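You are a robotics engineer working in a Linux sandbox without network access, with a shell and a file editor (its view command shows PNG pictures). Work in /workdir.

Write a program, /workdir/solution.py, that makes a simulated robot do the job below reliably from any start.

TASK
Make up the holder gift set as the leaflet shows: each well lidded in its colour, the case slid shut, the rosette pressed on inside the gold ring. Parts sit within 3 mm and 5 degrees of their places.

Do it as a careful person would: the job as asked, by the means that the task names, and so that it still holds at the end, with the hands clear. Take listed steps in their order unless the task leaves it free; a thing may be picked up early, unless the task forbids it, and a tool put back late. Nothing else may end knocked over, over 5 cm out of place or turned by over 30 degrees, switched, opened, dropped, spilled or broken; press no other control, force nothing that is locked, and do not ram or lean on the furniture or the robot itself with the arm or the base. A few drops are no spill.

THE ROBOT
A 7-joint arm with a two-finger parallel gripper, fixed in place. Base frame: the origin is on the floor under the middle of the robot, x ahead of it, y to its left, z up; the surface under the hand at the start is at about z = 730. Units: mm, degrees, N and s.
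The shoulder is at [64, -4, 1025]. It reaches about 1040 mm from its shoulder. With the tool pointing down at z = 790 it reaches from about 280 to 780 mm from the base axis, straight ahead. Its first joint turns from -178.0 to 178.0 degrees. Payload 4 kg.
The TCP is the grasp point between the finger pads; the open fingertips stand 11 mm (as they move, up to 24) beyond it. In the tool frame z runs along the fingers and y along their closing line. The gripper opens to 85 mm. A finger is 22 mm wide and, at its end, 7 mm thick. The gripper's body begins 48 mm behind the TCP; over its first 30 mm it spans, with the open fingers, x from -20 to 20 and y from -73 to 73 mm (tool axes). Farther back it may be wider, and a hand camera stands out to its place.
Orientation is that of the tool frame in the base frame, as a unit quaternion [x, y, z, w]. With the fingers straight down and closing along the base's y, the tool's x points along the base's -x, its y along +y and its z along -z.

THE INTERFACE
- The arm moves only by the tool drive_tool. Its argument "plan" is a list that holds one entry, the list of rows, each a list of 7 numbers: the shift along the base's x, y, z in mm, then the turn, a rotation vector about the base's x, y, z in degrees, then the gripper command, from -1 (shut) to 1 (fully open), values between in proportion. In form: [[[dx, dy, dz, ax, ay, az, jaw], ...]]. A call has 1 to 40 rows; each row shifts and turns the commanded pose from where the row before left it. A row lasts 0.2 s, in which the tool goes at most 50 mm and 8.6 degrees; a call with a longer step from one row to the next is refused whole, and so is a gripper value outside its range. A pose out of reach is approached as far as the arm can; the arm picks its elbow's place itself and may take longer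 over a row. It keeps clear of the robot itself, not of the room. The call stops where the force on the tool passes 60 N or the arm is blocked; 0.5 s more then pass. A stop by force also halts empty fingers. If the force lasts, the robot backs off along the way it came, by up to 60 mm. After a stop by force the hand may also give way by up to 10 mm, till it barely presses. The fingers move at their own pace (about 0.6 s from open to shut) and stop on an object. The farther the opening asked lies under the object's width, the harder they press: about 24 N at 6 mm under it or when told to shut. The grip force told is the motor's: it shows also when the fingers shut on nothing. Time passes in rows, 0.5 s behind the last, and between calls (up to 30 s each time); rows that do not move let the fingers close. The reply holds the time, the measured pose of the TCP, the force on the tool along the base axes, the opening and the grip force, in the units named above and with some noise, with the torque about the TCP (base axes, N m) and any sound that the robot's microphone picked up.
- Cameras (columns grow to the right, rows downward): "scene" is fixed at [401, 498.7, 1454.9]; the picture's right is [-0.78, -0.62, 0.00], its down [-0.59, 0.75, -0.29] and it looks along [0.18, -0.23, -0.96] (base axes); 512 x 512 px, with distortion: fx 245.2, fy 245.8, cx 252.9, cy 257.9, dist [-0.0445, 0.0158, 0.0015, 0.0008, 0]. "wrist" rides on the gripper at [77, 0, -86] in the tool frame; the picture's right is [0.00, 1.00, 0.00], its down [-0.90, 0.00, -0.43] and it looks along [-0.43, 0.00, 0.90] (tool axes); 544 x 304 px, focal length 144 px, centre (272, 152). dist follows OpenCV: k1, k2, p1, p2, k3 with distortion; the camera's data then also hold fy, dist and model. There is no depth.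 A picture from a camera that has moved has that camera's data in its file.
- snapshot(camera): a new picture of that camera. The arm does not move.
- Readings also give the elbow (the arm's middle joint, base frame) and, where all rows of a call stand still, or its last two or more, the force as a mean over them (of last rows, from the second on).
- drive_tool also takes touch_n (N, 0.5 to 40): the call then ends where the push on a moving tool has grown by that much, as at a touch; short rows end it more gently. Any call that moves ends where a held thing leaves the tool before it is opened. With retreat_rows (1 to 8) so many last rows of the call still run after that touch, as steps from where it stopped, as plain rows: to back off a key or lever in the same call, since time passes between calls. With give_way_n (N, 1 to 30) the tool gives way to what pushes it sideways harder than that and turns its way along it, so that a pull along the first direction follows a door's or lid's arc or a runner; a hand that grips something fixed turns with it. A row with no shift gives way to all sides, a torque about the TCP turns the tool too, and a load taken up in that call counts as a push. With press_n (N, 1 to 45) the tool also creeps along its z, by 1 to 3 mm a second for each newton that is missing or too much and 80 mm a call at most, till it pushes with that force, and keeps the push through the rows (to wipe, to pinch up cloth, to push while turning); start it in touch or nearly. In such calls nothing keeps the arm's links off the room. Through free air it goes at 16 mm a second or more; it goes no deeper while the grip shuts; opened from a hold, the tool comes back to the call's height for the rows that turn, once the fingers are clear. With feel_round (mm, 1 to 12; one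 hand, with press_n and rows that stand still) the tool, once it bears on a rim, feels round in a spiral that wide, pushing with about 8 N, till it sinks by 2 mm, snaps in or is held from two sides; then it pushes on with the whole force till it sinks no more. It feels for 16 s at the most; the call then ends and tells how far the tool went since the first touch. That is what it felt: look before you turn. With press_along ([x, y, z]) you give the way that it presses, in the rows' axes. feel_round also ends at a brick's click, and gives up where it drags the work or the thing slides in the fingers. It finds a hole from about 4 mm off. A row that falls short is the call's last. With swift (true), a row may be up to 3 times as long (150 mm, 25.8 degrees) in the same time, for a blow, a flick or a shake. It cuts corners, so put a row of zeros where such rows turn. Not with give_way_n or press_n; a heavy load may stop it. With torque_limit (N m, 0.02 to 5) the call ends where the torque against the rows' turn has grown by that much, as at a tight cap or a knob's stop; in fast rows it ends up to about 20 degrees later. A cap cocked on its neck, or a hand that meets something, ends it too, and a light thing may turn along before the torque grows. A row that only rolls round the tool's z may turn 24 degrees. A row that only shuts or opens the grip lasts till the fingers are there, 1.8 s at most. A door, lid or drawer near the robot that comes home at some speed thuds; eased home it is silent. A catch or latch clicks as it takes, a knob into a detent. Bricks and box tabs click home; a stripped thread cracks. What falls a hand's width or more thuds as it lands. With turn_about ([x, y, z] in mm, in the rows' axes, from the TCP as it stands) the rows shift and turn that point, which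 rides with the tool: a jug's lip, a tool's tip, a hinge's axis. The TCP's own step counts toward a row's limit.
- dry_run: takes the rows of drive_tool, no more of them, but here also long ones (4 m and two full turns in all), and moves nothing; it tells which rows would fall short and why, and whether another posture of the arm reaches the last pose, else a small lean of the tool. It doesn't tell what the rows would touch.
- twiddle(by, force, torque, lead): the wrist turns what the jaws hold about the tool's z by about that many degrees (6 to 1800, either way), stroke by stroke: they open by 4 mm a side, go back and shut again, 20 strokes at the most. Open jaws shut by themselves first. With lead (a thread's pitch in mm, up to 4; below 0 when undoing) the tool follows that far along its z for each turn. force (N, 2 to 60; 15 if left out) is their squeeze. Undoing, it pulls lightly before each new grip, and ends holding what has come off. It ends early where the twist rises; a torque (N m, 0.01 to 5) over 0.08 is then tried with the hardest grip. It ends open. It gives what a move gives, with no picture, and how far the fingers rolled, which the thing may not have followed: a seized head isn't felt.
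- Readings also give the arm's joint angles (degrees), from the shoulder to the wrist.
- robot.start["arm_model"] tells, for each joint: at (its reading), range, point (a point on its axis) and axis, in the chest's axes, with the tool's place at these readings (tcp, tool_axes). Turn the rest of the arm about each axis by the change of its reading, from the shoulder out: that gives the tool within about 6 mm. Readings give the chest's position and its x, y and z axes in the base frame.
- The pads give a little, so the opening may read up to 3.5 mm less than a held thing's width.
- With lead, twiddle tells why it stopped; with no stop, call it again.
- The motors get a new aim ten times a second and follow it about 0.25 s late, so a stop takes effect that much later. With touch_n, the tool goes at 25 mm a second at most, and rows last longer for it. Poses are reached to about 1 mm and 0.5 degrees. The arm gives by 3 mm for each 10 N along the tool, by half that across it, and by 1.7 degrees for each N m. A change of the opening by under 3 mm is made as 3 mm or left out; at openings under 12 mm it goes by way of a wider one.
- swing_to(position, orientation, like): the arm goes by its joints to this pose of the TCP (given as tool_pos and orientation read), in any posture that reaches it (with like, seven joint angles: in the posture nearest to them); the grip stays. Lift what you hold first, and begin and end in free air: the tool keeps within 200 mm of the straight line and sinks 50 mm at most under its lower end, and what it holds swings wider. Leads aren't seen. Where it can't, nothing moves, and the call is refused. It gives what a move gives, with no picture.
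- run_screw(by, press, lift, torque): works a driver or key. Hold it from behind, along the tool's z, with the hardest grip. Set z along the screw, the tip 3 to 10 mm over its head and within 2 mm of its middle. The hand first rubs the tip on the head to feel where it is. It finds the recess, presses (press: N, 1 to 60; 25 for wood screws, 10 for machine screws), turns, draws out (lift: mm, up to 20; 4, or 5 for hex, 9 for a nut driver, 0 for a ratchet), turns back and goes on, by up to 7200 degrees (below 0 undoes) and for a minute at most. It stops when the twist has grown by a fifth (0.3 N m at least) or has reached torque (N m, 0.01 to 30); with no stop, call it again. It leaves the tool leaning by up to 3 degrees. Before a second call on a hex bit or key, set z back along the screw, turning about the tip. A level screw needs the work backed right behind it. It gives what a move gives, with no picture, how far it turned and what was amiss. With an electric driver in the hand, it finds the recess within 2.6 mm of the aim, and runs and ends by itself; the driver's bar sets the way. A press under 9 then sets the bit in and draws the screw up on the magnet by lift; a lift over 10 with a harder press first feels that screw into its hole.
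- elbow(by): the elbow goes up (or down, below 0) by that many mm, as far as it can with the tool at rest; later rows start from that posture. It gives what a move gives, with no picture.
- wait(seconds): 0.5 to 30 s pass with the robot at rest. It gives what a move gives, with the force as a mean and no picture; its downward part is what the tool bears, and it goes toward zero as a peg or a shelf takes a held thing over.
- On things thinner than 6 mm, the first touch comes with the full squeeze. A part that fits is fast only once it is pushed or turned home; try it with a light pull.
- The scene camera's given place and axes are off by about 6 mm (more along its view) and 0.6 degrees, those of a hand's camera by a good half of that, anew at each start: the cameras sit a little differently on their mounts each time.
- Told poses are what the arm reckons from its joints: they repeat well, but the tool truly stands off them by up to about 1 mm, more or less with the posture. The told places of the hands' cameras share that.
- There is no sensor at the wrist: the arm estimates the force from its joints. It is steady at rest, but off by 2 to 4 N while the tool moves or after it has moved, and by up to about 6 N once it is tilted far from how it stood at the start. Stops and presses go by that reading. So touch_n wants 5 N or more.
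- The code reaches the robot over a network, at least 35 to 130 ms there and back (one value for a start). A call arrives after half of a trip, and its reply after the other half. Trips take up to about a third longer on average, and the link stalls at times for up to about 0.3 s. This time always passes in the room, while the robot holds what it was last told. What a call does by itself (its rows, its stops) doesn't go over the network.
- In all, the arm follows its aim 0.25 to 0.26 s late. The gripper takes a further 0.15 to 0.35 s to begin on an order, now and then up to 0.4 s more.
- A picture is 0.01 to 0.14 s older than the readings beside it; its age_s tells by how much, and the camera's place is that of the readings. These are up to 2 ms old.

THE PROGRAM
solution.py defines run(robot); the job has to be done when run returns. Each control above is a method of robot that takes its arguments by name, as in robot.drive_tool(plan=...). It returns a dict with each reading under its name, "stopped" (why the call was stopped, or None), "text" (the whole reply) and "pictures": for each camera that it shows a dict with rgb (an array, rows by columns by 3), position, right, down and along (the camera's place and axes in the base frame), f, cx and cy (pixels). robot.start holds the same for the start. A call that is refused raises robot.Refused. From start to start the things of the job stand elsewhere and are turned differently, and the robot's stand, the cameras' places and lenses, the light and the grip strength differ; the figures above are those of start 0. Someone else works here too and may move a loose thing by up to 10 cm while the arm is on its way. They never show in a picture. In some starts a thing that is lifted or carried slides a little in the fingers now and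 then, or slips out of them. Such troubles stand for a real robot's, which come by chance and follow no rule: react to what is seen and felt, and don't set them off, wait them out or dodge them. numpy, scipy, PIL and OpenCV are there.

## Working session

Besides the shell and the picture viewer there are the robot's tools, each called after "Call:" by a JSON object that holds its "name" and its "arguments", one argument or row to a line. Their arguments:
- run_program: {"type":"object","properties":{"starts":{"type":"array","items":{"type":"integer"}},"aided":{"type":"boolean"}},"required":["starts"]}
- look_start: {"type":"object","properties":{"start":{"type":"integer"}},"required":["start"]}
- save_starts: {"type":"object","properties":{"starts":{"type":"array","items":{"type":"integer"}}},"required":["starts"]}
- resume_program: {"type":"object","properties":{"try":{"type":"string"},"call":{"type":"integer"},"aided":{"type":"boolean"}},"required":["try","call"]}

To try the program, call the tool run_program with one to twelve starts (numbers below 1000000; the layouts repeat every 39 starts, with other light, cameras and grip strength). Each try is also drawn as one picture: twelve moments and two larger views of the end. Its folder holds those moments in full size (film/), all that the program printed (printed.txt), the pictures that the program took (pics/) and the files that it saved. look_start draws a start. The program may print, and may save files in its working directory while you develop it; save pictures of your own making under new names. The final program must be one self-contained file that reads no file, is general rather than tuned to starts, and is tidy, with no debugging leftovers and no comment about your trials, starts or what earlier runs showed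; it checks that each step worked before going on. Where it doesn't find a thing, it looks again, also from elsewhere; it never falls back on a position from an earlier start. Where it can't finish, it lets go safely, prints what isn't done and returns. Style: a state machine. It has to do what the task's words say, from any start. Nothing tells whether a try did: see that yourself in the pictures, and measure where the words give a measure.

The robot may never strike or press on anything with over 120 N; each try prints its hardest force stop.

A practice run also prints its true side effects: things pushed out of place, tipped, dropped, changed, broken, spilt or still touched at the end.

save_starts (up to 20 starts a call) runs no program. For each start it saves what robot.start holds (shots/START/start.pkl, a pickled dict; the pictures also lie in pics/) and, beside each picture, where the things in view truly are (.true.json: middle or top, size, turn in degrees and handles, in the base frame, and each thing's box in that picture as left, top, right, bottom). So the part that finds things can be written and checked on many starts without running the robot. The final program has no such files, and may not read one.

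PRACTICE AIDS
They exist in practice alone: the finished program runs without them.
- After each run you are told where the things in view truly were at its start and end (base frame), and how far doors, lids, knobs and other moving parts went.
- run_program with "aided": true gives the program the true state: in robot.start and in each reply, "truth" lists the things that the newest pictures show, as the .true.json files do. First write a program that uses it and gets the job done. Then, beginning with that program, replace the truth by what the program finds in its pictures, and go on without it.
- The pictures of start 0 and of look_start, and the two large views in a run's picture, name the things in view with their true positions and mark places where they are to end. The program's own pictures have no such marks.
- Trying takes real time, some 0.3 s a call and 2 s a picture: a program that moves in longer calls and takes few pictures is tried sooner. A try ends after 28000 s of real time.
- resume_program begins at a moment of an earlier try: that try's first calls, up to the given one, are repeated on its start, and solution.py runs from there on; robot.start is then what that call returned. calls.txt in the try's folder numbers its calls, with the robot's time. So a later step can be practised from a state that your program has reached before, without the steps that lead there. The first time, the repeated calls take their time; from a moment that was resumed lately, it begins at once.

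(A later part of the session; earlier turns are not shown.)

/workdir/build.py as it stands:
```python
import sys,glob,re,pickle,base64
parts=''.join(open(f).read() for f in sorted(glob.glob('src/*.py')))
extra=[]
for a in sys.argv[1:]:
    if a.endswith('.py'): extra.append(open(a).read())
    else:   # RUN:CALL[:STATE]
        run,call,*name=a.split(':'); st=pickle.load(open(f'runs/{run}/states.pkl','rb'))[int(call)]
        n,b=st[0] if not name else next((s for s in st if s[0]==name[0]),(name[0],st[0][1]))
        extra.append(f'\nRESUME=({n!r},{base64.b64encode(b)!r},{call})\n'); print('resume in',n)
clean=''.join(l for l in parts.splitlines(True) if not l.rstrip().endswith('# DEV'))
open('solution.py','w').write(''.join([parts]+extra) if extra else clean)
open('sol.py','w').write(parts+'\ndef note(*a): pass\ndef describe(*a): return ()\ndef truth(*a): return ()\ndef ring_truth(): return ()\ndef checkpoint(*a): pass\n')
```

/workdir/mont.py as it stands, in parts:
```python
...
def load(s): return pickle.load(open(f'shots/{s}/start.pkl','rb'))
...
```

```bash
cd /workdir && cat src/g_plan.py
```

```text
# ---------------------------------------------------------------- grips

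class Handle:
    """How a kind of thing is taken: the openings to use, and the hand's possible poses in the thing's frame."""

    def __init__(self, width, gape, release):
        self.width, self.gape, self.release = width, gape, release
        self.holds = []

    def add(self, spot, yaw, pitch, lean=0, cost=0.0):
        """The middle between the fingertips comes over `spot`, and their lowest corner to its height."""
        axes = hand_axes(yaw, pitch, lean)
        rise = 11 * abs(axes[2, 0]) + (self.width / 2 + 7.5) * abs(axes[2, 1])
        hold = Pose(np.add(spot, Z * rise) - axes[:, 2] * fingertip(self.width), axes)
        self.holds.append((cost + abs(pitch) + 4 * abs(lean), hold))


def make_handles():
    block, lid, cover, rosette = Handle(45, 62, 52), Handle(14, 30, 24), Handle(11.6, 28, 24), Handle(37, 52, 48)
    for pitch in range(0, 41, 5):
        for yaw in range(0, 360, 15):
            lid.add(turn(Z * yaw)[:, 0] * pitch / 4.5 + Z * 12.5, yaw, pitch)
        for yaw in (0, 180):
            block.add(Z * (21 - pitch / 6), yaw, pitch)
            for lean in (-20, -10, 10, 20):
                block.add(Z * (16 - abs(lean) / 2), yaw, pitch, lean)
        for side, back in itertools.product((-1, 1), (0, 15, 30)):
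            cover.add(((LIP[0] + COVER_ENDS[1]) / 2, -side * back, 1.5), side * 90, pitch, cost=back / 2)

    # The rosette's flanks slope too much to be pinched.  So the hand leans, with one pad flat on a flank and
    # the other reaching down past the opposite rim, which has to overhang the table's edge.
    for yaw, side in ((0, 1), (180, -1)):
        axes = hand_axes(yaw, 0, side * 18)
        reach = (0, -side * rosette.width / 2, 4.5 - fingertip(rosette.width))
        rosette.holds.append((0.0, Pose(-Y * ROSETTE_SIZE[0] + axes @ reach, axes)))
    return {BLOCK: block, COVER: cover, ROSETTE: rosette, **dict.fromkeys(LIDS.values(), lid)}


HANDLES = make_handles()
FORK, FORK_LEAD = 12.0, 30.0       # the opening with which the rosette is pushed, and how far ahead of the TCP it then lies
CAGE, CAGE_PLAY = 48.0, 6.6        # the opening around the rosette on the cover, and the room between it and a pad
INSET = 10.5                       # of the rosette's middle from the table's edge, when it is taken


def leans(hold):
    """Whether the pads stand askew to the faces that they press."""
    return abs(hold.R[2, 1]) > 0.1


@functools.lru_cache(maxsize=None)
def hand_points(opening, spacing):
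    return np.concatenate([link.lattice(spacing) for link in fingers(opening)] + [part.lattice(2.1 * spacing) for part in HAND_BODY])


def strain(hand):
    """A cost for how awkward a pose is for the arm."""
    length, roll = stretch(hand), abs(roll_of(hand))
    if not FOLD < length < REACH or roll > MAX_ROLL or hand.R[:2, 2] @ (hand.p - SHOULDER)[:2] < -0.5 * gap(hand.p, SHOULDER):
        return np.inf
    return 0.08 * roll + 0.5 * max(length - (REACH - 20), 0) + max(FOLD + 30 - length, 0)


def crowding(hand, opening, solids, spacing=14):
    """A cost for how near the hand comes to the solids."""
    points = hand(hand_points(opening, spacing))
    gaps = np.array([solid.distance(points).min() for solid in solids
                     if solid.distance(hand.p[None])[0] < 200] + [np.inf])
    return np.inf if gaps.min() < 0 else 0.6 * (np.maximum(10 - gaps, 0) ** 2).sum()


def cheapest(options, extra):
    """Of (cost, value) pairs, the one with the lowest cost + extra(value); extra is never negative."""
    best = (np.inf, None)
    for cost, value in sorted(options, key=lambda option: option[0]):
        if cost >= best[0]:
            break
        best = min(best, (cost + extra(value), value), key=lambda option: option[0])
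    return best


def plan_put(kind, hold, goals, solids):
    """(cost, goal): the best of the goal poses for a thing that is held so."""
    return cheapest([(strain(goal @ hold) + strain(goal.shifted(Z * 25) @ hold), goal) for goal in goals],
                    lambda goal: crowding(goal @ hold, HANDLES[kind].release, solids))


def access(hand, kind, solids):
    """A cost for how narrow the last part of the way to a grip is."""
    return sum(crowding(hand @ Pose(Z * -back), HANDLES[kind].gape, solids) for back in (0, 20))


def plan_take(thing, solids, onward=lambda hold: 0.0):
    """(cost, hold): the best way to take the thing; onward(hold) is the cost of what is to follow."""
    def extra(hold):
        cost = access(thing.pose @ hold, thing.kind, solids)
        return cost + onward(hold) if cost < np.inf else cost

    return cheapest([(cost + strain(thing.pose @ hold), hold) for cost, hold in HANDLES[thing.kind].holds], extra)


def plan_rest(part, hold, later_holds, bench, solids):
    """(cost, pose): where on the bare table to put a held part down, so that one of the later holds can take it."""
    kind = part.kind
    footprint = np.concatenate([solid.lattice(25) for solid in kind.solids])
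    options = []
    for x, y, yaw in itertools.product(range(-350, 351, 50), range(-230, 101, 30), range(0, 360, 30)):
        pose = bench.frame @ flat(x, y, -footprint[:, 2].min(), yaw)
        room = bench.room(pose(footprint)).min()
        if room > 8:
            cost = strain(pose @ hold) + 0.03 * gap(pose.p, part.pose.p) + max(30 - room, 0)
            options += [(cost + more + strain(pose @ later), (pose, later)) for more, later in later_holds]
    cost, best = cheapest(options, lambda option: sum(access(option[0] @ grip, kind, solids) for grip in (hold, option[1])))
    return cost, best and best[0]


def pinches(kind):
    """Where the jaws can get a block or a lid between them: width, point, closing line, a line square to that, variations.

    A variation tells how far the fingertips stand beside the point, how far beyond it, and how much askew.
    """
    if kind is BLOCK:
        return [(width, np.array([x, 0, BLOCK_SIZE[2] / 2]) + side * reach, line, side, [(0, 3, askew) for askew in (0, -9, 9)])
                for width, line, other, reach in ((2 * BLOCK_SIZE[1], Y, Z, 4), (BLOCK_SIZE[2], Z, Y, 11))
                for x in (-32, -16, 0, 16, 32) for side in (other, -other)]
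    by_faces = (DISC + 0.5, Z * DISC / 2, Z, X, [(0, -10, askew) for askew in (0, -10, 10, -20, 20)])
    return [by_faces] + [(width, Z * z, turn(Z * yaw) @ Y, Z, list(itertools.product((-5, 0, 5), depths, [0])))
                         for width, z, depths in ((14.0, 19.0, (3, 7)), (42.0, 8.0, (-3, 3, 7))) for yaw in range(0, 180, 10)]


TILTS = [(pitch, lean) for pitch in range(-50, 51, 5) for lean in range(-50, 51, 5) if np.hypot(pitch, lean) < 52]
UPWARD = np.array([hand_axes(0, *tilt)[2] for tilt in TILTS])       # the vertical, in the frame of a hand so tilted


def plan_tipping(kind, hold, handle):
    """(cost, pose): the hand's tilt and height over the table at which a part so held, when let go, is most nearly upright."""
    part = hold.inverse()
    lowest = (part(SKINS[kind].point + SKINS[kind].middle) @ UPWARD.T).min(0)
    fall = np.maximum(lowest + 3 - (hand_points(handle.release, 60) @ UPWARD.T).min(0), 0)
    tilt = np.degrees(np.arccos(np.clip(UPWARD @ part.R[:, 2], -1, 1)))
    costs = tilt + 100 * np.clip((tilt - 35) / 15, 0, 1) + 3 * fall + 0.4 * np.hypot(*np.transpose(TILTS))
    best = costs.argmin()
    return costs[best], Pose(Z * (fall - lowest)[best], hand_axes(0, *TILTS[best]))


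def plan_rescue(thing, solids, tried):
    """(handle, hold): how to take a part that lies in any attitude, but not with one of the hand poses tried before."""
    options = []
    for width, point, line, square, variations in pinches(thing.kind):
        handle = Handle(width, width + 14, width + 10)
        for way, swing in itertools.product((line, -line), range(0, 360, 10)):
            approach = Pose(point, turn(way * swing) @ np.c_[np.cross(way, square), way, square])
            for across, depth, askew in variations if thing.pose.R[2] @ approach.R[:, 2] < -0.4 else ():
                hold = approach @ Pose((across, 0, depth), turn(X * askew)) @ Pose(Z * -fingertip(width))
                slope = 180 - (thing.pose @ hold).tilt
                cost = strain(thing.pose @ hold) + 0.4 * slope + 3 * abs(askew) + abs(across) + 1.5 * (8 - depth) + 0.5 * abs(point[0])
                if slope < 52 and cost < np.inf:
                    options.append((cost + plan_tipping(thing.kind, hold, handle)[0], (handle, hold)))

    def narrowness(option):
        handle, hand = option[0], thing.pose @ option[1]
        cost = sum(crowding(hand, opening, solids, 8) / 2 for opening in (handle.gape, handle.width))
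        cost += crowding(option[1], handle.gape, thing.kind.solids, 8) / 4
        cost += 200 * sum(np.linalg.norm(turn_of(hand.R @ other.R.T)) + np.linalg.norm(hand.p - other.p) < 25 for other in tried)
        return cost if cost == np.inf else cost + sum(crowding(hand @ Pose(Z * -back), handle.gape, solids, 8) for back in (20, 45, 70)) / 3

    return cheapest(options, narrowness)[1]


def plan_laying(part, hold, handle, bench, solids):
    """The hand's pose for laying a fallen part down on the open table, or None."""
    tipped = plan_tipping(part.kind, hold, handle)[1]
    footprint = (tipped @ hold.inverse())(SKINS[part.kind].hull + SKINS[part.kind].middle)
    options = []
    for x, y, yaw in itertools.product(range(-330, 241, 30), range(-200, 61, 20), range(0, 360, 30)):
        spot = bench.frame @ flat(x, y, 0, yaw)
        room = bench.room(spot(footprint)).min()
        if room > 5:
            cost = strain(spot @ tipped) + 0.03 * gap(spot.p, part.pose.p) + 0.2 * abs(y + 140) + max(45 - room, 0)
            facing = (spot @ tipped @ hold.inverse()).R[:, 2] @ bench.frame.R[:, 1]       # a later grip comes from its top
            options.append((cost + 40 * max(facing, 0), spot))

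    def narrowness(spot):
        near = min(solid.distance(spot(footprint)).min() for solid in solids)
        return 2 * max(30 - near, 0) + sum(crowding(spot @ tipped @ Pose(Z * -back), handle.release, solids) for back in (0, 25))

    spot = cheapest(options, narrowness)[1]
    return spot and spot @ tipped


def plan_shove(start, end, solids, run_up=16):
    """(cost, (from, to)): hand poses with which the parted fingertips push the rosette from start to end."""
    way = (end - start) / gap(end, start)
    options = []
    for back, pitch, lean in itertools.product((0, 180), range(-45, 46, 5), (-8, 0, 8)):
        axes = hand_axes(heading(way) + back, pitch, lean)
        rise = 2.5 + 11 * abs(axes[2, 0]) + (FORK / 2 + 7.5) * abs(axes[2, 1])
        hands = [Pose(spot - way * lead + Z * rise - axes[:, 2] * fingertip(FORK), axes)
                 for spot, lead in ((start, FORK_LEAD + run_up + abs(pitch) / 4), (end, FORK_LEAD))]
        options.append((abs(pitch) + 4 * abs(lean) + sum(map(strain, hands)), hands))
    return cheapest(options, lambda hands: sum(crowding(hands[0].shifted(share * (hands[1].p - hands[0].p)), FORK, solids)
                                               for share in np.linspace(0, 1, 5)))


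def plan_sweep(start, end, solids):
    """Hand poses with which one pad of the jaws, open around the rosette, pushes it from start to end; or None."""
    way = (end - start) / gap(end, start)
    options = []
    for side, pitch in itertools.product((-90, 90), range(-30, 31, 5)):
        axes = hand_axes(heading(way) + side, pitch)
        tips = Z * (2.5 + 11 * abs(axes[2, 0])) - axes[:, 2] * fingertip(CAGE)
        hands = [Pose(spot + tips, axes) for spot in (start, end + way * CAGE_PLAY, end)]
        options.append((2 * abs(pitch) + sum(map(strain, hands)), hands))
    return cheapest(options, lambda hands: sum(crowding(hand, CAGE, solids) for hand in hands) / 10)[1]


def plan_haul(thing, bench, solids, blocked):
    """Hand poses for a push that brings a part which can't be taken to where it can, or else nearer.

    The directions in `blocked` have been tried in vain.
    """
    points = np.concatenate([solid.lattice(8) for solid in thing.solids])
    middle = (points.min(0) + points.max(0)) / 2
    options = []
    for angle, length in itertools.product(range(0, 360, 30), (40, 80, 120)):
        way = turn(Z * (thing.pose.yaw + angle)) @ X
        moved = Thing(thing.kind, thing.pose.shifted(way * length))
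        track = np.concatenate([points + way * far for far in range(20, length + 1, 40)])
        if min(solid.distance(track).min() for solid in solids) > 0 and bench.edge.inverse()(moved.pose.p)[1] > 60:
            ahead, aside = ((points - middle) @ np.c_[way, np.cross(Z, way)]).T
            rear = ahead[np.abs(aside) < 14].min()
            height = max(points[(np.abs(aside) < 14) & (ahead < rear + 15), 2].min(), TABLE)
            start = np.r_[middle[:2], height] + way * (rear + FORK_LEAD - 11)
            farness = min(stretch(moved.pose @ hold) for _, hold in HANDLES[thing.kind].holds)
            cost = length / 4 + 0.1 * gap(moved.pose.p, bench.frame(Y * -130)) + min(plan_take(moved, solids)[0], farness)
            cost += 100 * sum(way @ other > 0.93 for other in blocked)
            options.append((cost, (start, start + way * length, solids, 26)))
    cost, push = cheapest(options, lambda push: plan_shove(*push)[0])
    return plan_shove(*push)[1] if cost < np.inf else None


def plan_herding(rosette, bench, solids, stuck):
    """Hand poses for the next push on the best way to a spot on the table's edge where the rosette can be taken.

    A rosette that sticks to the table is not forced toward the edge, over which it might jump.
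    """
    def toll(a, b):
        points = np.linspace(a, b, 2 + int(gap(a, b) / 10))[1:]
        walls = np.min([solid.distance(points + Z * 6) for solid in solids], axis=0)
        room = np.where(np.linalg.norm(points - start, axis=1) < 50, walls, np.minimum(bench.room(points), walls))
        return 0.0 if gap(a, b) < 1 else 60 + gap(a, b) + 3 * np.maximum(45 - room, 0).sum() + 1000 * (walls < 22).sum()

    start = rosette.pose.p
    x, y, _ = bench.edge.inverse()(start)
    bends = [start] + [start + turn(Z * angle) @ (X * length) for angle in range(0, 360, 30) for length in (70, 150)]
    bends = [(toll(start, bend), bend) for bend in bends if bend is start or bench.edge.inverse()(bend)[1] > 40]
    routes = []
    for along in x + np.arange(-360, 361, 40):
        spot = bench.edge @ flat(along, INSET, 0)
        grip = plan_take(Thing(ROSETTE, spot), solids)[0] + 20 * max(60 - bench.room(spot(Y * 20)), 0)
        if along == x and y > INSET and not (stuck and y < 60):
            routes.append((grip + toll(start, spot.p), spot.p))
        gate = spot(Y * 45)
        if gap(gate, start) > 20:
            routes += [(grip + cost + toll(bend, gate) + toll(gate, spot.p), gate if bend is start else bend) for cost, bend in bends]

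    for cost, end in sorted(routes, key=lambda route: route[0])[:60]:
        if gap(start, end) > 240:
            end = start + (end - start) * 180 / gap(start, end)
        hands = plan_shove(start, end, solids)[1]
        if cost < np.inf and hands:
            return hands
    return None


def camera_over(spot, yaw, pitch=0.0):
    """A hand pose that has the camera at the spot, tipped further if the arm is too short."""
    while True:
        axes = hand_axes(yaw, pitch)
        hand = Pose(spot - axes @ CAMERA.p, axes)
        if stretch(hand) < REACH or pitch > 40:
            return within_reach(hand)
        pitch += 3


# ---------------------------------------------------------------- the table

class Bench:
    """What is known of the table.  Its frame lies under the case, with y away from the robot."""

    CELL, SPAN = 5.0, 600.0

    def __init__(self, case):
        self.case = case
        self.frame = case.pose if abs(wrap(case.pose.yaw + 90 - bearing(case.pose.p))) < 90 else case.turned(180).pose
        self.loose, self.leaflets = [], []
        self.edge = self.clearance = None
        self.ever_bare = False

    @property
    def bulk(self):
        return [CASE_BULK.placed(self.case.pose)]

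    @property
    def sill(self):
        """The outer edge of the case's open end, on which a fallen cover may lean."""
        return self.case.pose @ Pose((CASE_SIZE[0], 0, SILL))

    def solids(self, but=None):
        things = [self.case, *self.leaflets, *self.loose]
        return [STOPS.placed(self.case.pose)] + [solid for thing in things if thing is not but for solid in thing.solids]

    def chart(self, views):
        """Note the leaflets, the front edge and the bare table that the views show."""
        free = False
        for view in views:
            self.leaflets = distinct(self.leaflets + find_leaflets(view, self.frame, self.bulk), 300)
            image, clear, steps = view.plan(self.frame, self.SPAN, self.CELL, self.bulk)
            free = free | clear & bare(image)
        edge = np.median([self.frame.inverse()(find_edge(view, self.frame).p)[1] for view in views])
        self.edge = self.frame @ Pose(Y * edge)
        free = cv2.medianBlur(free.astype(np.uint8), 3)
        self.ever_bare |= free > 0
        free[steps < edge + 10] = 1
        self.clearance = self.CELL * cv2.distanceTransform(free, cv2.DIST_L2, 3)

    def lookup(self, chart, points):
        cells = ((self.frame.inverse()(points)[..., :2] + self.SPAN) / self.CELL).round().astype(int)
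        columns, rows = np.clip(cells, 0, len(chart) - 1).T
        return chart[rows, columns]

    def room(self, points):
        """How far it is from the points to anything that stands on the table; nothing for points off the table."""
        return self.lookup(self.clearance, points) * (self.edge.inverse()(points)[..., 1] > 10)

    def update(self, view, centre, radius, kinds):
        """Replace what is remembered of these kinds around a spot by what the view shows."""
        found = [thing for finder in dict.fromkeys(FINDERS[kind] for kind in kinds)
                 for thing in finder(view, table_at(centre), radius, self.bulk)]
        covers = [thing for thing in found if thing.kind is COVER]
        if COVER in kinds and not (covers and covers[0].pose.tilt < 8):
            planes = [old.pose @ Pose(Z * -COVER.rest) for old in self.loose if old.kind is COVER]
            planes += [self.sill @ Pose(R=turn(Y * slope)) @ Pose((90, 0, -6)) for slope in (0, 8, 16, 23)]
            covers += [cover for plane in planes if gap(plane.p, centre) < radius + 120 for cover in find_covers(view, plane, 70, self.bulk)]
            found = [thing for thing in found if thing.kind is not COVER] + distinct(covers, np.inf)
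        found = distinct([thing for thing in found if abs(self.frame.inverse()(thing.pose.p)[0]) < self.SPAN - 40], 28)

        def outdated(old):
            if any(gap(old.pose.p, new.pose.p) < 28 or old.kind is new.kind is COVER for new in found):
                return True
            in_view = view.sees(old.pose(old.kind.face.point), self.bulk).mean() > 0.9
            return old.kind in kinds and gap(old.pose.p, centre) < radius - 10 and in_view

        self.loose = [thing for thing in self.loose if not outdated(thing)] + found
        return found

    def forget(self, thing):
        self.loose = [other for other in self.loose if other is not thing]
```

View /workdir/runs/097_start6017/film.png

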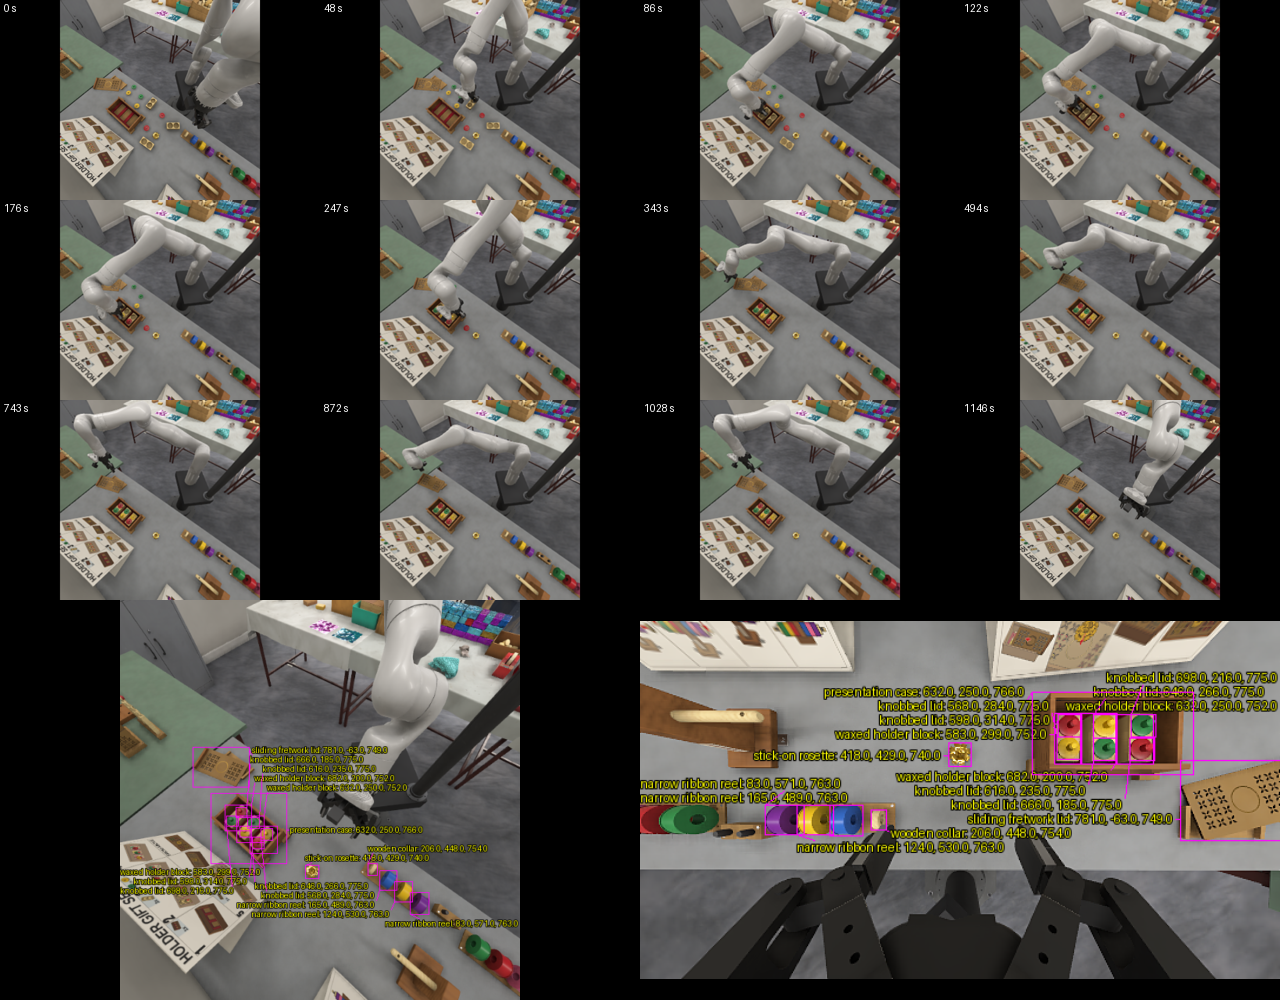

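```bash
cd /workdir && ls runs/097_start6017/pics/*wrist.png | sed 's/.*\///; s/_wrist.png//' | tr '\n' ' '; echo; awk 'NR>=195 && NR<=262{printf "%s %s %s; ",$1,$2,substr($4,1,5)}' runs/097_start6017/calls.txt; sed -n '/    def carry/,/    def seat/p;/    def draw_cover/,/    def shut/p;/    def wanted/,/    def case_shift/p;/    def held/,/def find_case/p;/    def recover/,/def sight_target/p' src/h_job.py
```

```text
000 004 006 009 012 014 017 019 022 025 031 033 042 045 047 053 056 065 067 070 076 079 087 089 092 098 100 110 112 114 120 122 132 134 136 142 144 153 156 158 163 166 175 177 179 185 187 196 198 200 206 208 217 219 221 223 225 228 230 232 240 242 244 247 254 256 259 261 269 271 273 276 283 286 288 290 298 300 302 305 312 314 316 319 326 328 330 333 340 342 344 347 354 356 358 361 368 370 372 375 382 384 386 389 396 398 400 402 410 412 414 416 424 426 428 430 438 440 442 444 451 454 456 458 465 467 469 472 479 481 483 485 493 495 497 499 506 508 510 
195 325.8 snaps; 196 337.7 drive; 197 337.8 snaps; 198 342.6 drive; 199 344.9 drive; 200 348.2 drive; 201 348.9 drive; 202 350.8 drive; 203 354.1 drive; 204 354.2 snaps; 205 356.9 drive; 206 357.0 snaps; 207 359.8 drive; 208 359.8 snaps; 209 371.6 drive; 210 371.6 snaps; 211 376.4 drive; 212 378.8 drive; 213 381.3 drive; 214 382.1 drive; 215 383.8 drive; 216 387.4 drive; 217 387.4 snaps; 218 390.2 drive; 219 390.4 snaps; 220 393.1 drive; 221 393.2 snaps; 222 404.3 drive; 223 404.4 snaps; 224 408.8 drive; 225 411.2 drive; 226 417.9 drive; 227 418.7 drive; 228 420.4 drive; 229 423.8 drive; 230 423.9 snaps; 231 426.6 drive; 232 426.7 snaps; 233 429.4 drive; 234 429.5 snaps; 235 442.5 drive; 236 442.6 snaps; 237 449.7 drive; 238 452.0 drive; 239 458.8 drive; 240 459.5 drive; 241 461.3 drive; 242 464.9 drive; 243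 464.9 snaps; 244 467.7 drive; 245 467.7 snaps; 246 470.5 drive; 247 470.6 snaps; 248 485.9 drive; 249 485.9 snaps; 250 494.3 drive; 251 496.9 drive; 252 502.2 drive; 253 502.9 drive; 254 504.7 drive; 255 509.5 drive; 256 509.5 snaps; 257 512.3 drive; 258 512.3 snaps; 259 515.1 drive; 260 515.2 snaps; 261 530.2 drive; 262 530.3 snaps;     def wanted(self):
        return {step.kind for step in self.steps if not step.result}

    def placed(self, but=None):
        return [solid for step in self.steps if step.result and step is not but for solid in step.result.solids]

    def solids(self, but=None):
        return self.bench.solids(but) + self.placed()

    def place_of(self, step):
        """Where the step's part belongs, given how the part below it has come to lie."""
        place = self.bench.case.pose @ step.place
        if step.base and step.base.result:
            ideal, actual = self.bench.case.pose @ step.base.place, step.base.result.pose
            actual = flat(*actual.p[:2], ideal.p[2], ideal.yaw + wrap(actual.yaw - ideal.yaw, 180))
            place = actual @ ideal.inverse() @ place
        return place

    def goals(self):
        """The poses at which the carried part may arrive."""
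        kind, place = self.step.kind, self.place_of(self.step)
        if kind is COVER:
            return [self.bench.case.pose @ MOUTH]
        if kind is ROSETTE:       # tipped about its middle, so that its far rim meets the cover before the lower fingertip does
            return [place @ flat(0, 0, 0, yaw) @ Pose((0, -2.4, 2.8), turn(X * -11)) for yaw in (0, 180)]
        if self.step is self.steps[0]:       # tipped, so that the fingers clear the end wall
            place = place @ Pose(Z * 1.6, turn(X * 4))
        return [place @ flat(0, 0, 0, yaw) for yaw in range(0, 360, kind.period or 15)]

    def plan(self, thing):
        solids, goals = self.solids(thing), self.goals()

        def onward(hold):
            return DETOUR if leans(hold) and thing.kind is not ROSETTE else min(plan_put(thing.kind, hold, goals, solids)[0], DETOUR)

        return plan_take(thing, solids, onward)

    def case_shift(self, views, blockers):
    def held(self, view):
        """The part as it lies in the fingers, which may have squared it up or let it slide."""
        kind = self.step.kind
        pads = view.hand @ Pose(Z * (fingertip(self.handle.width) - 6))
        known = pads.inverse() @ view.hand @ self.hold.inverse()
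        upright = known.R[:, 2]
        squared = np.cross(Y, upright) * np.degrees(np.arcsin(upright[1])) / np.hypot(upright[0], upright[2])
        changes = [Pose()] + [Pose(known.R[:, 2] * -sag, turn(Y * swing) @ turn(squared)) for sag, swing in SLIPS]
        best = Thing(kind, pads @ known, 0.0)
        for number, change in enumerate(changes):
            if number > 1 and (best.score > GOOD_HOLD[kind] or not kind.period):
                break
            part = Thing(kind, pads @ change @ known)
            if kind is COVER:
                part = refine(part, [view], (2, 0.7, 2, 3, 3, 1.5), (7, 5, 4), outline=COVER.face, pivot=pads)
                part = refine(part, [view], (3, 0.7, 2, 1.5, 4, 1.5), (3, 2, 2, 1.5), pivot=pads)
            elif kind is BLOCK:
                part = refine(part, [view], (3, 0.7, 2, 1.5, 4, 1.5), (5, 4, 3, 2, 2), pivot=pads)
            else:
                part = refine(part, [view], (3, 0.5, 0, 0, 0, 0), (5, 4, 3, 2, 2), outline=kind.in_hand, pivot=pads)
            if part.score > max(best.score + 0.03, 0.6 * GOOD_HOLD[kind]):
                best = part
        note("  held", kind.name, best.score, number, *describe(pads, pads @ known, best.pose), self.arm.opening, *truth(best))  # DEV
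        self.hold = best.pose.inverse() @ view.hand
        return best

    # ---- states: getting to know the table

    def find_case(self):
    def recover(self):
        """The part has slipped out: see where it has come to lie."""
        lost = self.arm.pose @ self.hold.inverse()
        note("  LOST at", self.bench.frame.inverse()(lost.p))  # DEV
        self.let_go()
        self.arm.set_jaws(FULL_OPENING)
        view = self.look_at(lost.p, 260)
        note("  lies", *truth(Thing(self.step.kind, lost)))  # DEV
        self.bench.update(view, lost.p, 200, self.wanted())
        if self.step.kind in SKINS:
            self.mishaps.append(lost.p)
            return self.inspect if gap(lost.p, self.place_of(self.step).p) < 25 else self.examine
        return self.check_top if self.bench.bulk[0].distance(table_at(lost.p).p[None])[0] < 130 else self.choose

    # ---- states: taking a part

    def sight_target(self, view):
    def carry(self):
        kind = self.step.kind
        if kind is COVER:
            self.draw_cover()
        else:
            self.rise(25)
        part = self.held(self.look(1))
        _, self.goal = plan_put(kind, self.hold, self.goals(), self.solids())
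        if self.goal is None or leans(self.hold):
            self.target = part
            return self.rest
        if kind is COVER:
            self.ferry(self.goal @ Pose(X * 25))
            return self.insert
        self.travel(within_reach(self.goal.shifted(Z * 20) @ self.hold))
        return self.seat

    def rest(self):
        """Put the part down on the table, to take it again in a way that suits its place."""
        kind, solids, goals = self.step.kind, self.solids(), self.goals()
        later = sorted(((cost + plan_put(kind, hold, goals, solids)[0], hold) for cost, hold in HANDLES[kind].holds
                        if not leans(hold)), key=lambda option: option[0])[:4]
        _, pose = plan_rest(self.target, self.hold, later, self.bench, solids)
        if pose is None:
            raise GiveUp(f"there is no room to take the {kind.name} anew")
        note("  rest at", self.bench.frame.inverse()(pose.p), pose.yaw - self.bench.frame.yaw)  # DEV
        if kind is COVER:
            self.ferry(pose.shifted(Z * 20))
        else:
            self.travel(within_reach(pose.shifted(Z * 20) @ self.hold))
        self.held(self.look(1))
        self.go(pose.shifted(Z * 10) @ self.hold, step=8, spin=3)
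        self.lower(16)
        self.let_go()
        self.bench.loose.append(Thing(kind, pose))
        return self.choose

    # ---- states: blocks and lids

    def seat(self):
    def draw_cover(self):
        """Lift the cover; if it leans on the case, draw it away first."""
        arm, case = self.arm, self.bench.case.pose
        front = self.target.pose([(COVER_ENDS[0], y, 0) for y in (-60, 0, 60)])
        if self.bench.bulk[0].distance(front).min() < 3:
            arm.shift(Z * 4)
            arm.shift(case.R[:, 0] * (CASE_SIZE[0] + 15 - case.inverse()(front)[:, 0].min()), 4, touch_n=15)
        self.rise(max(FERRY - self.target.pose.p[2], 25))

    def insert(self):
        """Feed the cover's front edge into the grooves; if it meets wood, try again a little to the side."""
        arm, case = self.arm, self.bench.case.pose
        front = np.array([COVER_ENDS[0], 0, 0])
        self.held(self.look(1))
        for side, up in ((0, 0), (0, 1.8), (0, -1.8), (2, 0), (-2, 0), (2, 1.8), (-2, 1.8), (2, -1.8), (-2, -1.8), (0, 3.6), (0, -3.6)):
            goal = case @ Pose((0, side, up)) @ MOUTH
            self.go(goal @ self.hold, step=8, spin=2)
            for _ in range(3):
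                miss = goal(front) - self.held(self.look(1)).pose(front)
                note("  front", case.R.T @ miss)  # DEV
                if np.abs((case.R.T @ miss)[1:]).max() < 0.7:
                    break
                arm.shift(miss)
            entered = arm.shift(case.R @ (X * -24), 1.5, touch_n=6)
            note("  entered", entered, arm.force)  # DEV
            self.check_grip()
            if entered:
                return self.slide
            arm.shift(case.R @ (X * 10), 4)
        raise GiveUp("the cover doesn't go into its grooves")

    def slide(self):
        """Run the cover in until the grooves carry it."""
        arm, case = self.arm, self.bench.case.pose
        lip = np.array([LIP[0], 0, 0])
        for _ in range(4):
            at = case.inverse()(self.held(self.look(1)).pose(lip))
            note("  lip", at, arm.force)  # DEV
            arm.shift(case.R @ (0, np.clip(-at[1], -2, 2), np.clip(SHUT.p[2] + 0.5 - at[2], -3, 3)), 1)
            through = arm.shift(case.R @ (X * (LIP[0] + 100 - at[0])), 4, touch_n=10)
            self.check_grip()
            if through:
                break
        self.laden = False
        arm.grip(HANDLES[COVER].release)
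        arm.shift(Z * 2)
        return self.shut

    def shut(self):
```

```bash
cd /workdir
python3 build.py dev.py
```

```text
(no output)
```

Call:
{"name": "run_program", "arguments": {
  "starts": [6016,6017],
  "aided": true
}}

```text
start 6016: the program ran to its end; ended at 555 s after 308 calls; force stops 0; side effects: none; picture: runs/098_start6016/film.png
truly, at the start (base frame, mm): waxed holder block middle [189.0, 427.0, 746.0], turned -16.0 degrees; waxed holder block middle [337.0, 531.0, 746.0], turned -118.0 degrees; waxed holder block middle [443.0, 260.0, 746.0], turned 122.0 degrees; knobbed lid middle [325.0, 274.0, 743.0], turned 149.0 degrees; knobbed lid middle [820.0, 153.0, 743.0], turned 64.0 degrees; knobbed lid middle [697.0, 145.0, 743.0], turned -131.0 degrees; knobbed lid middle [463.0, 525.0, 743.0], turned -172.0 degrees; knobbed lid middle [489.0, 149.0, 743.0], turned -46.0 degrees; knobbed lid middle [576.0, 133.0, 743.0], turned -165.0 degrees; sliding fretwork lid middle [645.0, -42.0, 752.0], turned 129.0 degrees; stick-on rosette middle [348.0, 368.0, 740.0], turned -146.0 degrees; presentation case middle [561.0, 320.0, 766.0], turned -45.0 degrees; wooden collar middle [136.0, 519.0, 754.0], turned -49.0 degrees
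truly, at the end (base frame, mm): waxed holder block middle [511.0, 370.0, 752.0], turned -135.0 degrees; waxed holder block middle [609.0, 271.0, 752.0], turned 45.0 degrees; knobbed lid middle [593.0, 257.0, 775.0], turned 134.0 degrees; knobbed lid middle [497.0, 355.0, 775.0], turned 94.0 degrees; knobbed lid middle [624.0, 286.0, 775.0], turned -117.0 degrees; knobbed lid middle [527.0, 385.0, 775.0], turned -135.0 degrees; sliding fretwork lid middle [564.0, 318.0, 802.0], turned -45.0 degrees; stick-on rosette middle [560.0, 321.0, 806.0], turned 44.0 degrees; presentation case middle [560.0, 321.0, 766.0], turned -45.0 degrees; leaflet middle [713.0, 479.0, 863.0], turned -46.0 degrees

start 6017: the program ran to its end; ended at 791 s after 386 calls; force stops 0; side effects: none; picture: runs/098_start6017/film.png
truly, at the start (base frame, mm): waxed holder block middle [287.0, 379.0, 746.0], turned 173.0 degrees; waxed holder block middle [482.0, 472.0, 746.0], turned 141.0 degrees; waxed holder block middle [426.0, 184.0, 746.0], turned 48.0 degrees; knobbed lid middle [354.0, 288.0, 743.0], turned 61.0 degrees; knobbed lid middle [615.0, 55.0, 743.0], turned -82.0 degrees; knobbed lid middle [568.0, 0.0, 743.0], turned -146.0 degrees; knobbed lid middle [546.0, 186.0, 743.0], turned -43.0 degrees; knobbed lid middle [511.0, 105.0, 743.0], turned -30.0 degrees; knobbed lid middle [479.0, 369.0, 743.0], turned 69.0 degrees; sliding fretwork lid middle [807.0, -57.0, 747.0], turned -12.0 degrees; stick-on rosette middle [418.0, 429.0, 740.0], turned 100.0 degrees; wooden collar middle [206.0, 448.0, 754.0], turned -49.0 degrees; narrow ribbon reel middle [165.0, 489.0, 763.0], turned 130.0 degrees; narrow ribbon reel middle [124.0, 530.0, 763.0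], turned 130.0 degrees; narrow ribbon reel middle [83.0, 571.0, 763.0], turned 130.0 degrees; stop peg middle [14.0, 605.0, 758.0], turned -45.0 degrees
truly, at the end (base frame, mm): waxed holder block middle [631.0, 250.0, 752.0], turned -135.0 degrees; waxed holder block middle [680.0, 201.0, 752.0], turned -135.0 degrees; waxed holder block middle [583.0, 300.0, 752.0], turned 45.0 degrees; knobbed lid middle [666.0, 187.0, 775.0], turned 31.0 degrees; knobbed lid middle [696.0, 217.0, 775.0], turned -131.0 degrees; knobbed lid middle [568.0, 285.0, 775.0], turned -42.0 degrees; knobbed lid middle [599.0, 315.0, 775.0], turned 55.0 degrees; sliding fretwork lid middle [634.0, 248.0, 802.0], turned -45.0 degrees; stick-on rosette middle [630.0, 252.0, 806.0], turned 90.0 degrees; presentation case middle [631.0, 250.0, 766.0], turned -45.0 degrees; leaflet middle [797.0, 432.0, 863.0], turned -39.0 degrees
```

```bash
cd /workdir && python3 sm.py 098 | cut -c1-220 | head -40; awk '/== review/{f=1} f' runs/098_start6017/notes.txt | head -60 | cut -c1-200
```

```text
# 098_start6016 {'grasp': 11, 'review': 1, 'hunt': 1, 'herd': 6, 'release': 1} 
    [40] grip 0.00 20.00 [ 0.3 -1.6 0.8]
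    [243] pushed [0.4 2.6 1. ] [1.5 5.2 0.4]
    [250] pushed [-0.8 2.6 1. ] [ 2.7 4.4 -0.5]
    [257] pushed [-0.2 -5.2 -0.2] [-0.6 -9.3 2.8]
    [298] ring [0.5 0.5 0. ] False ERR [0.1 0.4 0.9] yaw 0.8 tilt 0 TRUE [ 0.4 -0. ]
    [307] ring [0.5 0.5 0. ] True ERR [0.2 0.9 0.9] yaw 0.8 tilt 0 TRUE [-0.3 -0.7]
    END rosette-ring [-0.3 -0.7] cover-case [0.3 0.7]
# 098_start6017 {'survey': 9, 'grasp': 11, 'review': 1, 'haul': 7, 'herd': 4, 'release': 1} 
    [44] held block 0.92 2 [ 0.2 -0. 5. ] [ 0.1 0.9 -0.2] 44.70 ERR [-0.6 1. 0.7] yaw 0.6 tilt 1
    [76] grip 0.00 23.40 [1.2 1.6 2.2]
    [208] pushed [91.9 55.9 9.8] [1. 0.1 0.5]
    [221] pushed [110.9 55.8 9. ] [0.4 1.1 1.1]
    [234] pushed [3.1 2.1 7. ] [2.6 5.1 8.7]
    [247] pushed [121.3 30.9 7.4] [-0.8 0.1 -0.6]
    [273] pushed [1.7 4.7 9.1] [2.5 7.1 7.5]
    [286] pushed [ 4.9 0.6 11.2] [ 3.6 4.7 12.5]
    [376] ring [-0.5 0.5 0. ] False ERR [0.3 1.5 1.6] yaw 0.3 tilt 0 TRUE [-1.1 -0. ]
    [385] ring [-0.5 0.5 0. ] True ERR [0.2 1.1 1.2] yaw 0.3 tilt 0 TRUE [-1.1 -0. ]
    END rosette-ring [-1.1  0. ] cover-case [-1.1  0.7]
[193] == review
[197]   case 0.59 [ 0.  -0.2  0.2] [0. 0. 0.]
[197] == survey
[203] edge -276.00 [('cover', 336.0, -96.0), ('rosette', -278.0, -20.0), ('leaflet', -712.0, 153.0), ('leaflet', -4.0, 153.0)]
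[203] == choose
[203] == approach
[203] == haul
[205]   seen cover 0.86 [336.6 -98.   11.7] ERR [-1.1  0.5  0.2] yaw -0.2 tilt 7
[205]   push [-131.5  -83.9    0. ] tip 40.00
[208]   pushed [91.9 55.9  9.8] [1.  0.1 0.5]
[210] == survey
[216] edge -273.00 [('cover', 324.0, -104.0), ('rosette', -278.0, -20.0), ('leaflet', -712.0, 153.0), ('leaflet', -4.0, 153.0)]
[216] == choose
[216] == approach
[216] == haul
[218]   seen cover 0.86 [ 322.4 -106.5   11.7] ERR [-0.2  0.8  0.1] yaw 0.0 tilt 7
[218]   push [-136.9  -72.1    0. ] tip 35.00
[221]   pushed [110.9  55.8   9. ] [0.4 1.1 1.1]
[223] == survey
[229] edge -273.00 [('cover', 324.0, -109.0), ('rosette', -278.0, -21.0), ('leaflet', -712.0, 153.0), ('leaflet', -4.0, 153.0)]
[229] == choose
[229] == approach
[229] == haul
[231]   seen cover 0.86 [ 323.2 -110.4   12.2] ERR [-0.7  1.   0.7] yaw 0.7 tilt 7
[231]   push [ -88.5 -128.4    0. ] tip 40.00
[234]   pushed [3.1 2.1 7. ] [2.6 5.1 8.7]
[236] == survey
[242] edge -273.00 [('cover', 326.0, -124.0), ('rosette', -279.0, -20.0), ('leaflet', -712.0, 153.0), ('leaflet', -4.0, 153.0)]
[242] == choose
[242] == approach
[242] == haul
[244]   seen cover 0.87 [ 324.9 -126.2   14.4] ERR [-0.7  1.1  0.8] yaw 0.1 tilt 9
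[244]   push [-148.1  -44.8    0. ] tip 35.00
[247]   pushed [121.3  30.9   7.4] [-0.8  0.1 -0.6]
[249] == survey
[255] edge -273.00 [('cover', 325.0, -127.0), ('rosette', -278.0, -20.0), ('leaflet', -712.0, 153.0), ('leaflet', -4.0, 153.0)]
[255] == choose
[255] == approach
[255] == haul
[257]   seen cover 0.88 [ 324.2 -128.8   14.7] ERR [-0.6  0.4  0.2] yaw -0.2 tilt 10
[257]   push [-111.2   33.     0. ] tip 40.00
[260]   pushed [-1.1  1.1 -0.3] [-0.2 -0.2 -0.4]
[262] == survey
[268] edge -273.00 [('cover', 325.0, -120.0), ('rosette', -278.0, -20.0), ('leaflet', -712.0, 153.0), ('leaflet', -4.0, 153.0)]
[268] == choose
[268] == approach
[268] == haul
[270]   seen cover 0.87 [ 323.7 -122.5   13.3] ERR [-0.6  0.5 -0.3] yaw 0.4 tilt 9
[270]   push [-106.3 -114.2    0. ] tip 40.00
[273]   pushed [1.7 4.7 9.1] [2.5 7.1 7.5]
[275] == survey
[281] edge -273.00 [('cover', 325.0, -129.0), ('rosette', -277.0, -19.0), ('leaflet', -712.0, 153.0), ('leaflet', -4.0, 153.0)]
[281] == choose
[281] == approach
[281] == haul
[283]   seen cover 0.88 [ 324.4 -131.2   15.5] ERR [-0.4  0.7  0.9] yaw 0.0 tilt 10
[283]   push [ -35.2 -106.6    0. ] tip 25.00
[286]   pushed [ 4.9  0.6 11.2] [ 3.6  4.7 12.5]
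[289] == survey
[295] edge -273.00 [('cover', 321.0, -167.0), ('rosette', -277.0, -21.0), ('leaflet', -712.0, 153.0), ('leaflet', -4.0, 153.0)]
```

```bash
cd /workdir && python3 - <<'E'
import cv2,numpy as np,pickle
L=pickle.load(open('runs/098_start6017/log.pkl','rb'))
ims=[]
for i in (205,218,244,283):
    p=L[i][2]['pictures']['wrist']; ims.append(cv2.resize(p['rgb'][:230,100:444,::-1],None,fx=2,fy=2,interpolation=cv2.INTER_CUBIC))
cv2.imwrite('m.png',np.vstack([np.hstack(ims[:2]),np.hstack(ims[2:])]))
E
grep -n "rest\b\|\.rest\|STOPS\|RACK\|stand" src/d_shapes.py src/a_head.py src/f_find.py | head -20; awk '/^\[295\]/{f=1} f' runs/098_start6017/notes.txt | head -12 | cut -c1-200
```

```text
src/d_shapes.py:64:    """How far the fingertips stand beyond the TCP."""
src/d_shapes.py:124:    def __init__(self, name, face, details, solids, period, rest=0.0, in_hand=None):
src/d_shapes.py:129:        self.rest = rest                  # height of its origin over what it stands on
src/d_shapes.py:181:    return Kind("cover", face, details, solids, 360, rest=12.0)
src/d_shapes.py:190:    """A sheet on a stand; its origin is the middle of its foot, and it leans back along y."""
src/d_shapes.py:199:STOPS = Box.between((-CASE_SIZE[0] - 13, -CASE_SIZE[1] - 13, 0), (CASE_SIZE[0] + 13, CASE_SIZE[1] + 13, 12))
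src/f_find.py:54:    if local.tilt > 20 or abs(local.p[2] - COVER.rest) > 26:
src/f_find.py:74:def stands_on_table(view, thing, radius, blockers):
src/f_find.py:107:    return [lid for lid in lids if stands_on_table(view, lid, 32, blockers)]
src/f_find.py:154:            if round_kind(view, guess.pose, blockers) is ROSETTE and stands_on_table(view, guess, 32, blockers)]
src/f_find.py:160:    return [block for block in blocks if block.score > 0.87 and stands_on_table(view, block, 58, blockers)]
src/f_find.py:174:    """Sheets that stand behind the case and face the robot."""
src/f_find.py:187:    """The bench's frame, moved toward the robot as far as the clearest step from table to floor."""
[295] edge -273.00 [('cover', 321.0, -167.0), ('rosette', -277.0, -21.0), ('leaflet', -712.0, 153.0), ('leaflet', -4.0, 153.0)]
[295] == choose
[295] == approach
[296] case slid shut cost 52.37 tip 40.00 lean 0.00 roll 64.88
[297]   seen cover 0.82 [ 321.5 -168.6   14.8] ERR [-0.9  1.8  0.6] yaw 0.2 tilt 3
[297] == grasp
[299]   down [-0.4  0.5 -0.3] [-1.3  2.7  2.1]
[300]   grip 12.00 29.50 [0.6 1.6 1.7]
[300] == carry
[302]   held cover 0.94 2 [-2.5 -0.8 -0.7] [-0.8 -0.2 -0.4] 12.00 ERR [-0.4  1.7  0.5] yaw 0.0 tilt 4
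[303] == insert
[304]   held cover 0.93 2 [-0.1 -0.   0.4] [ 0.2 -0.1  0.1] 12.00 ERR [-1.   1.2  0. ] yaw 0.4 tilt 0
```

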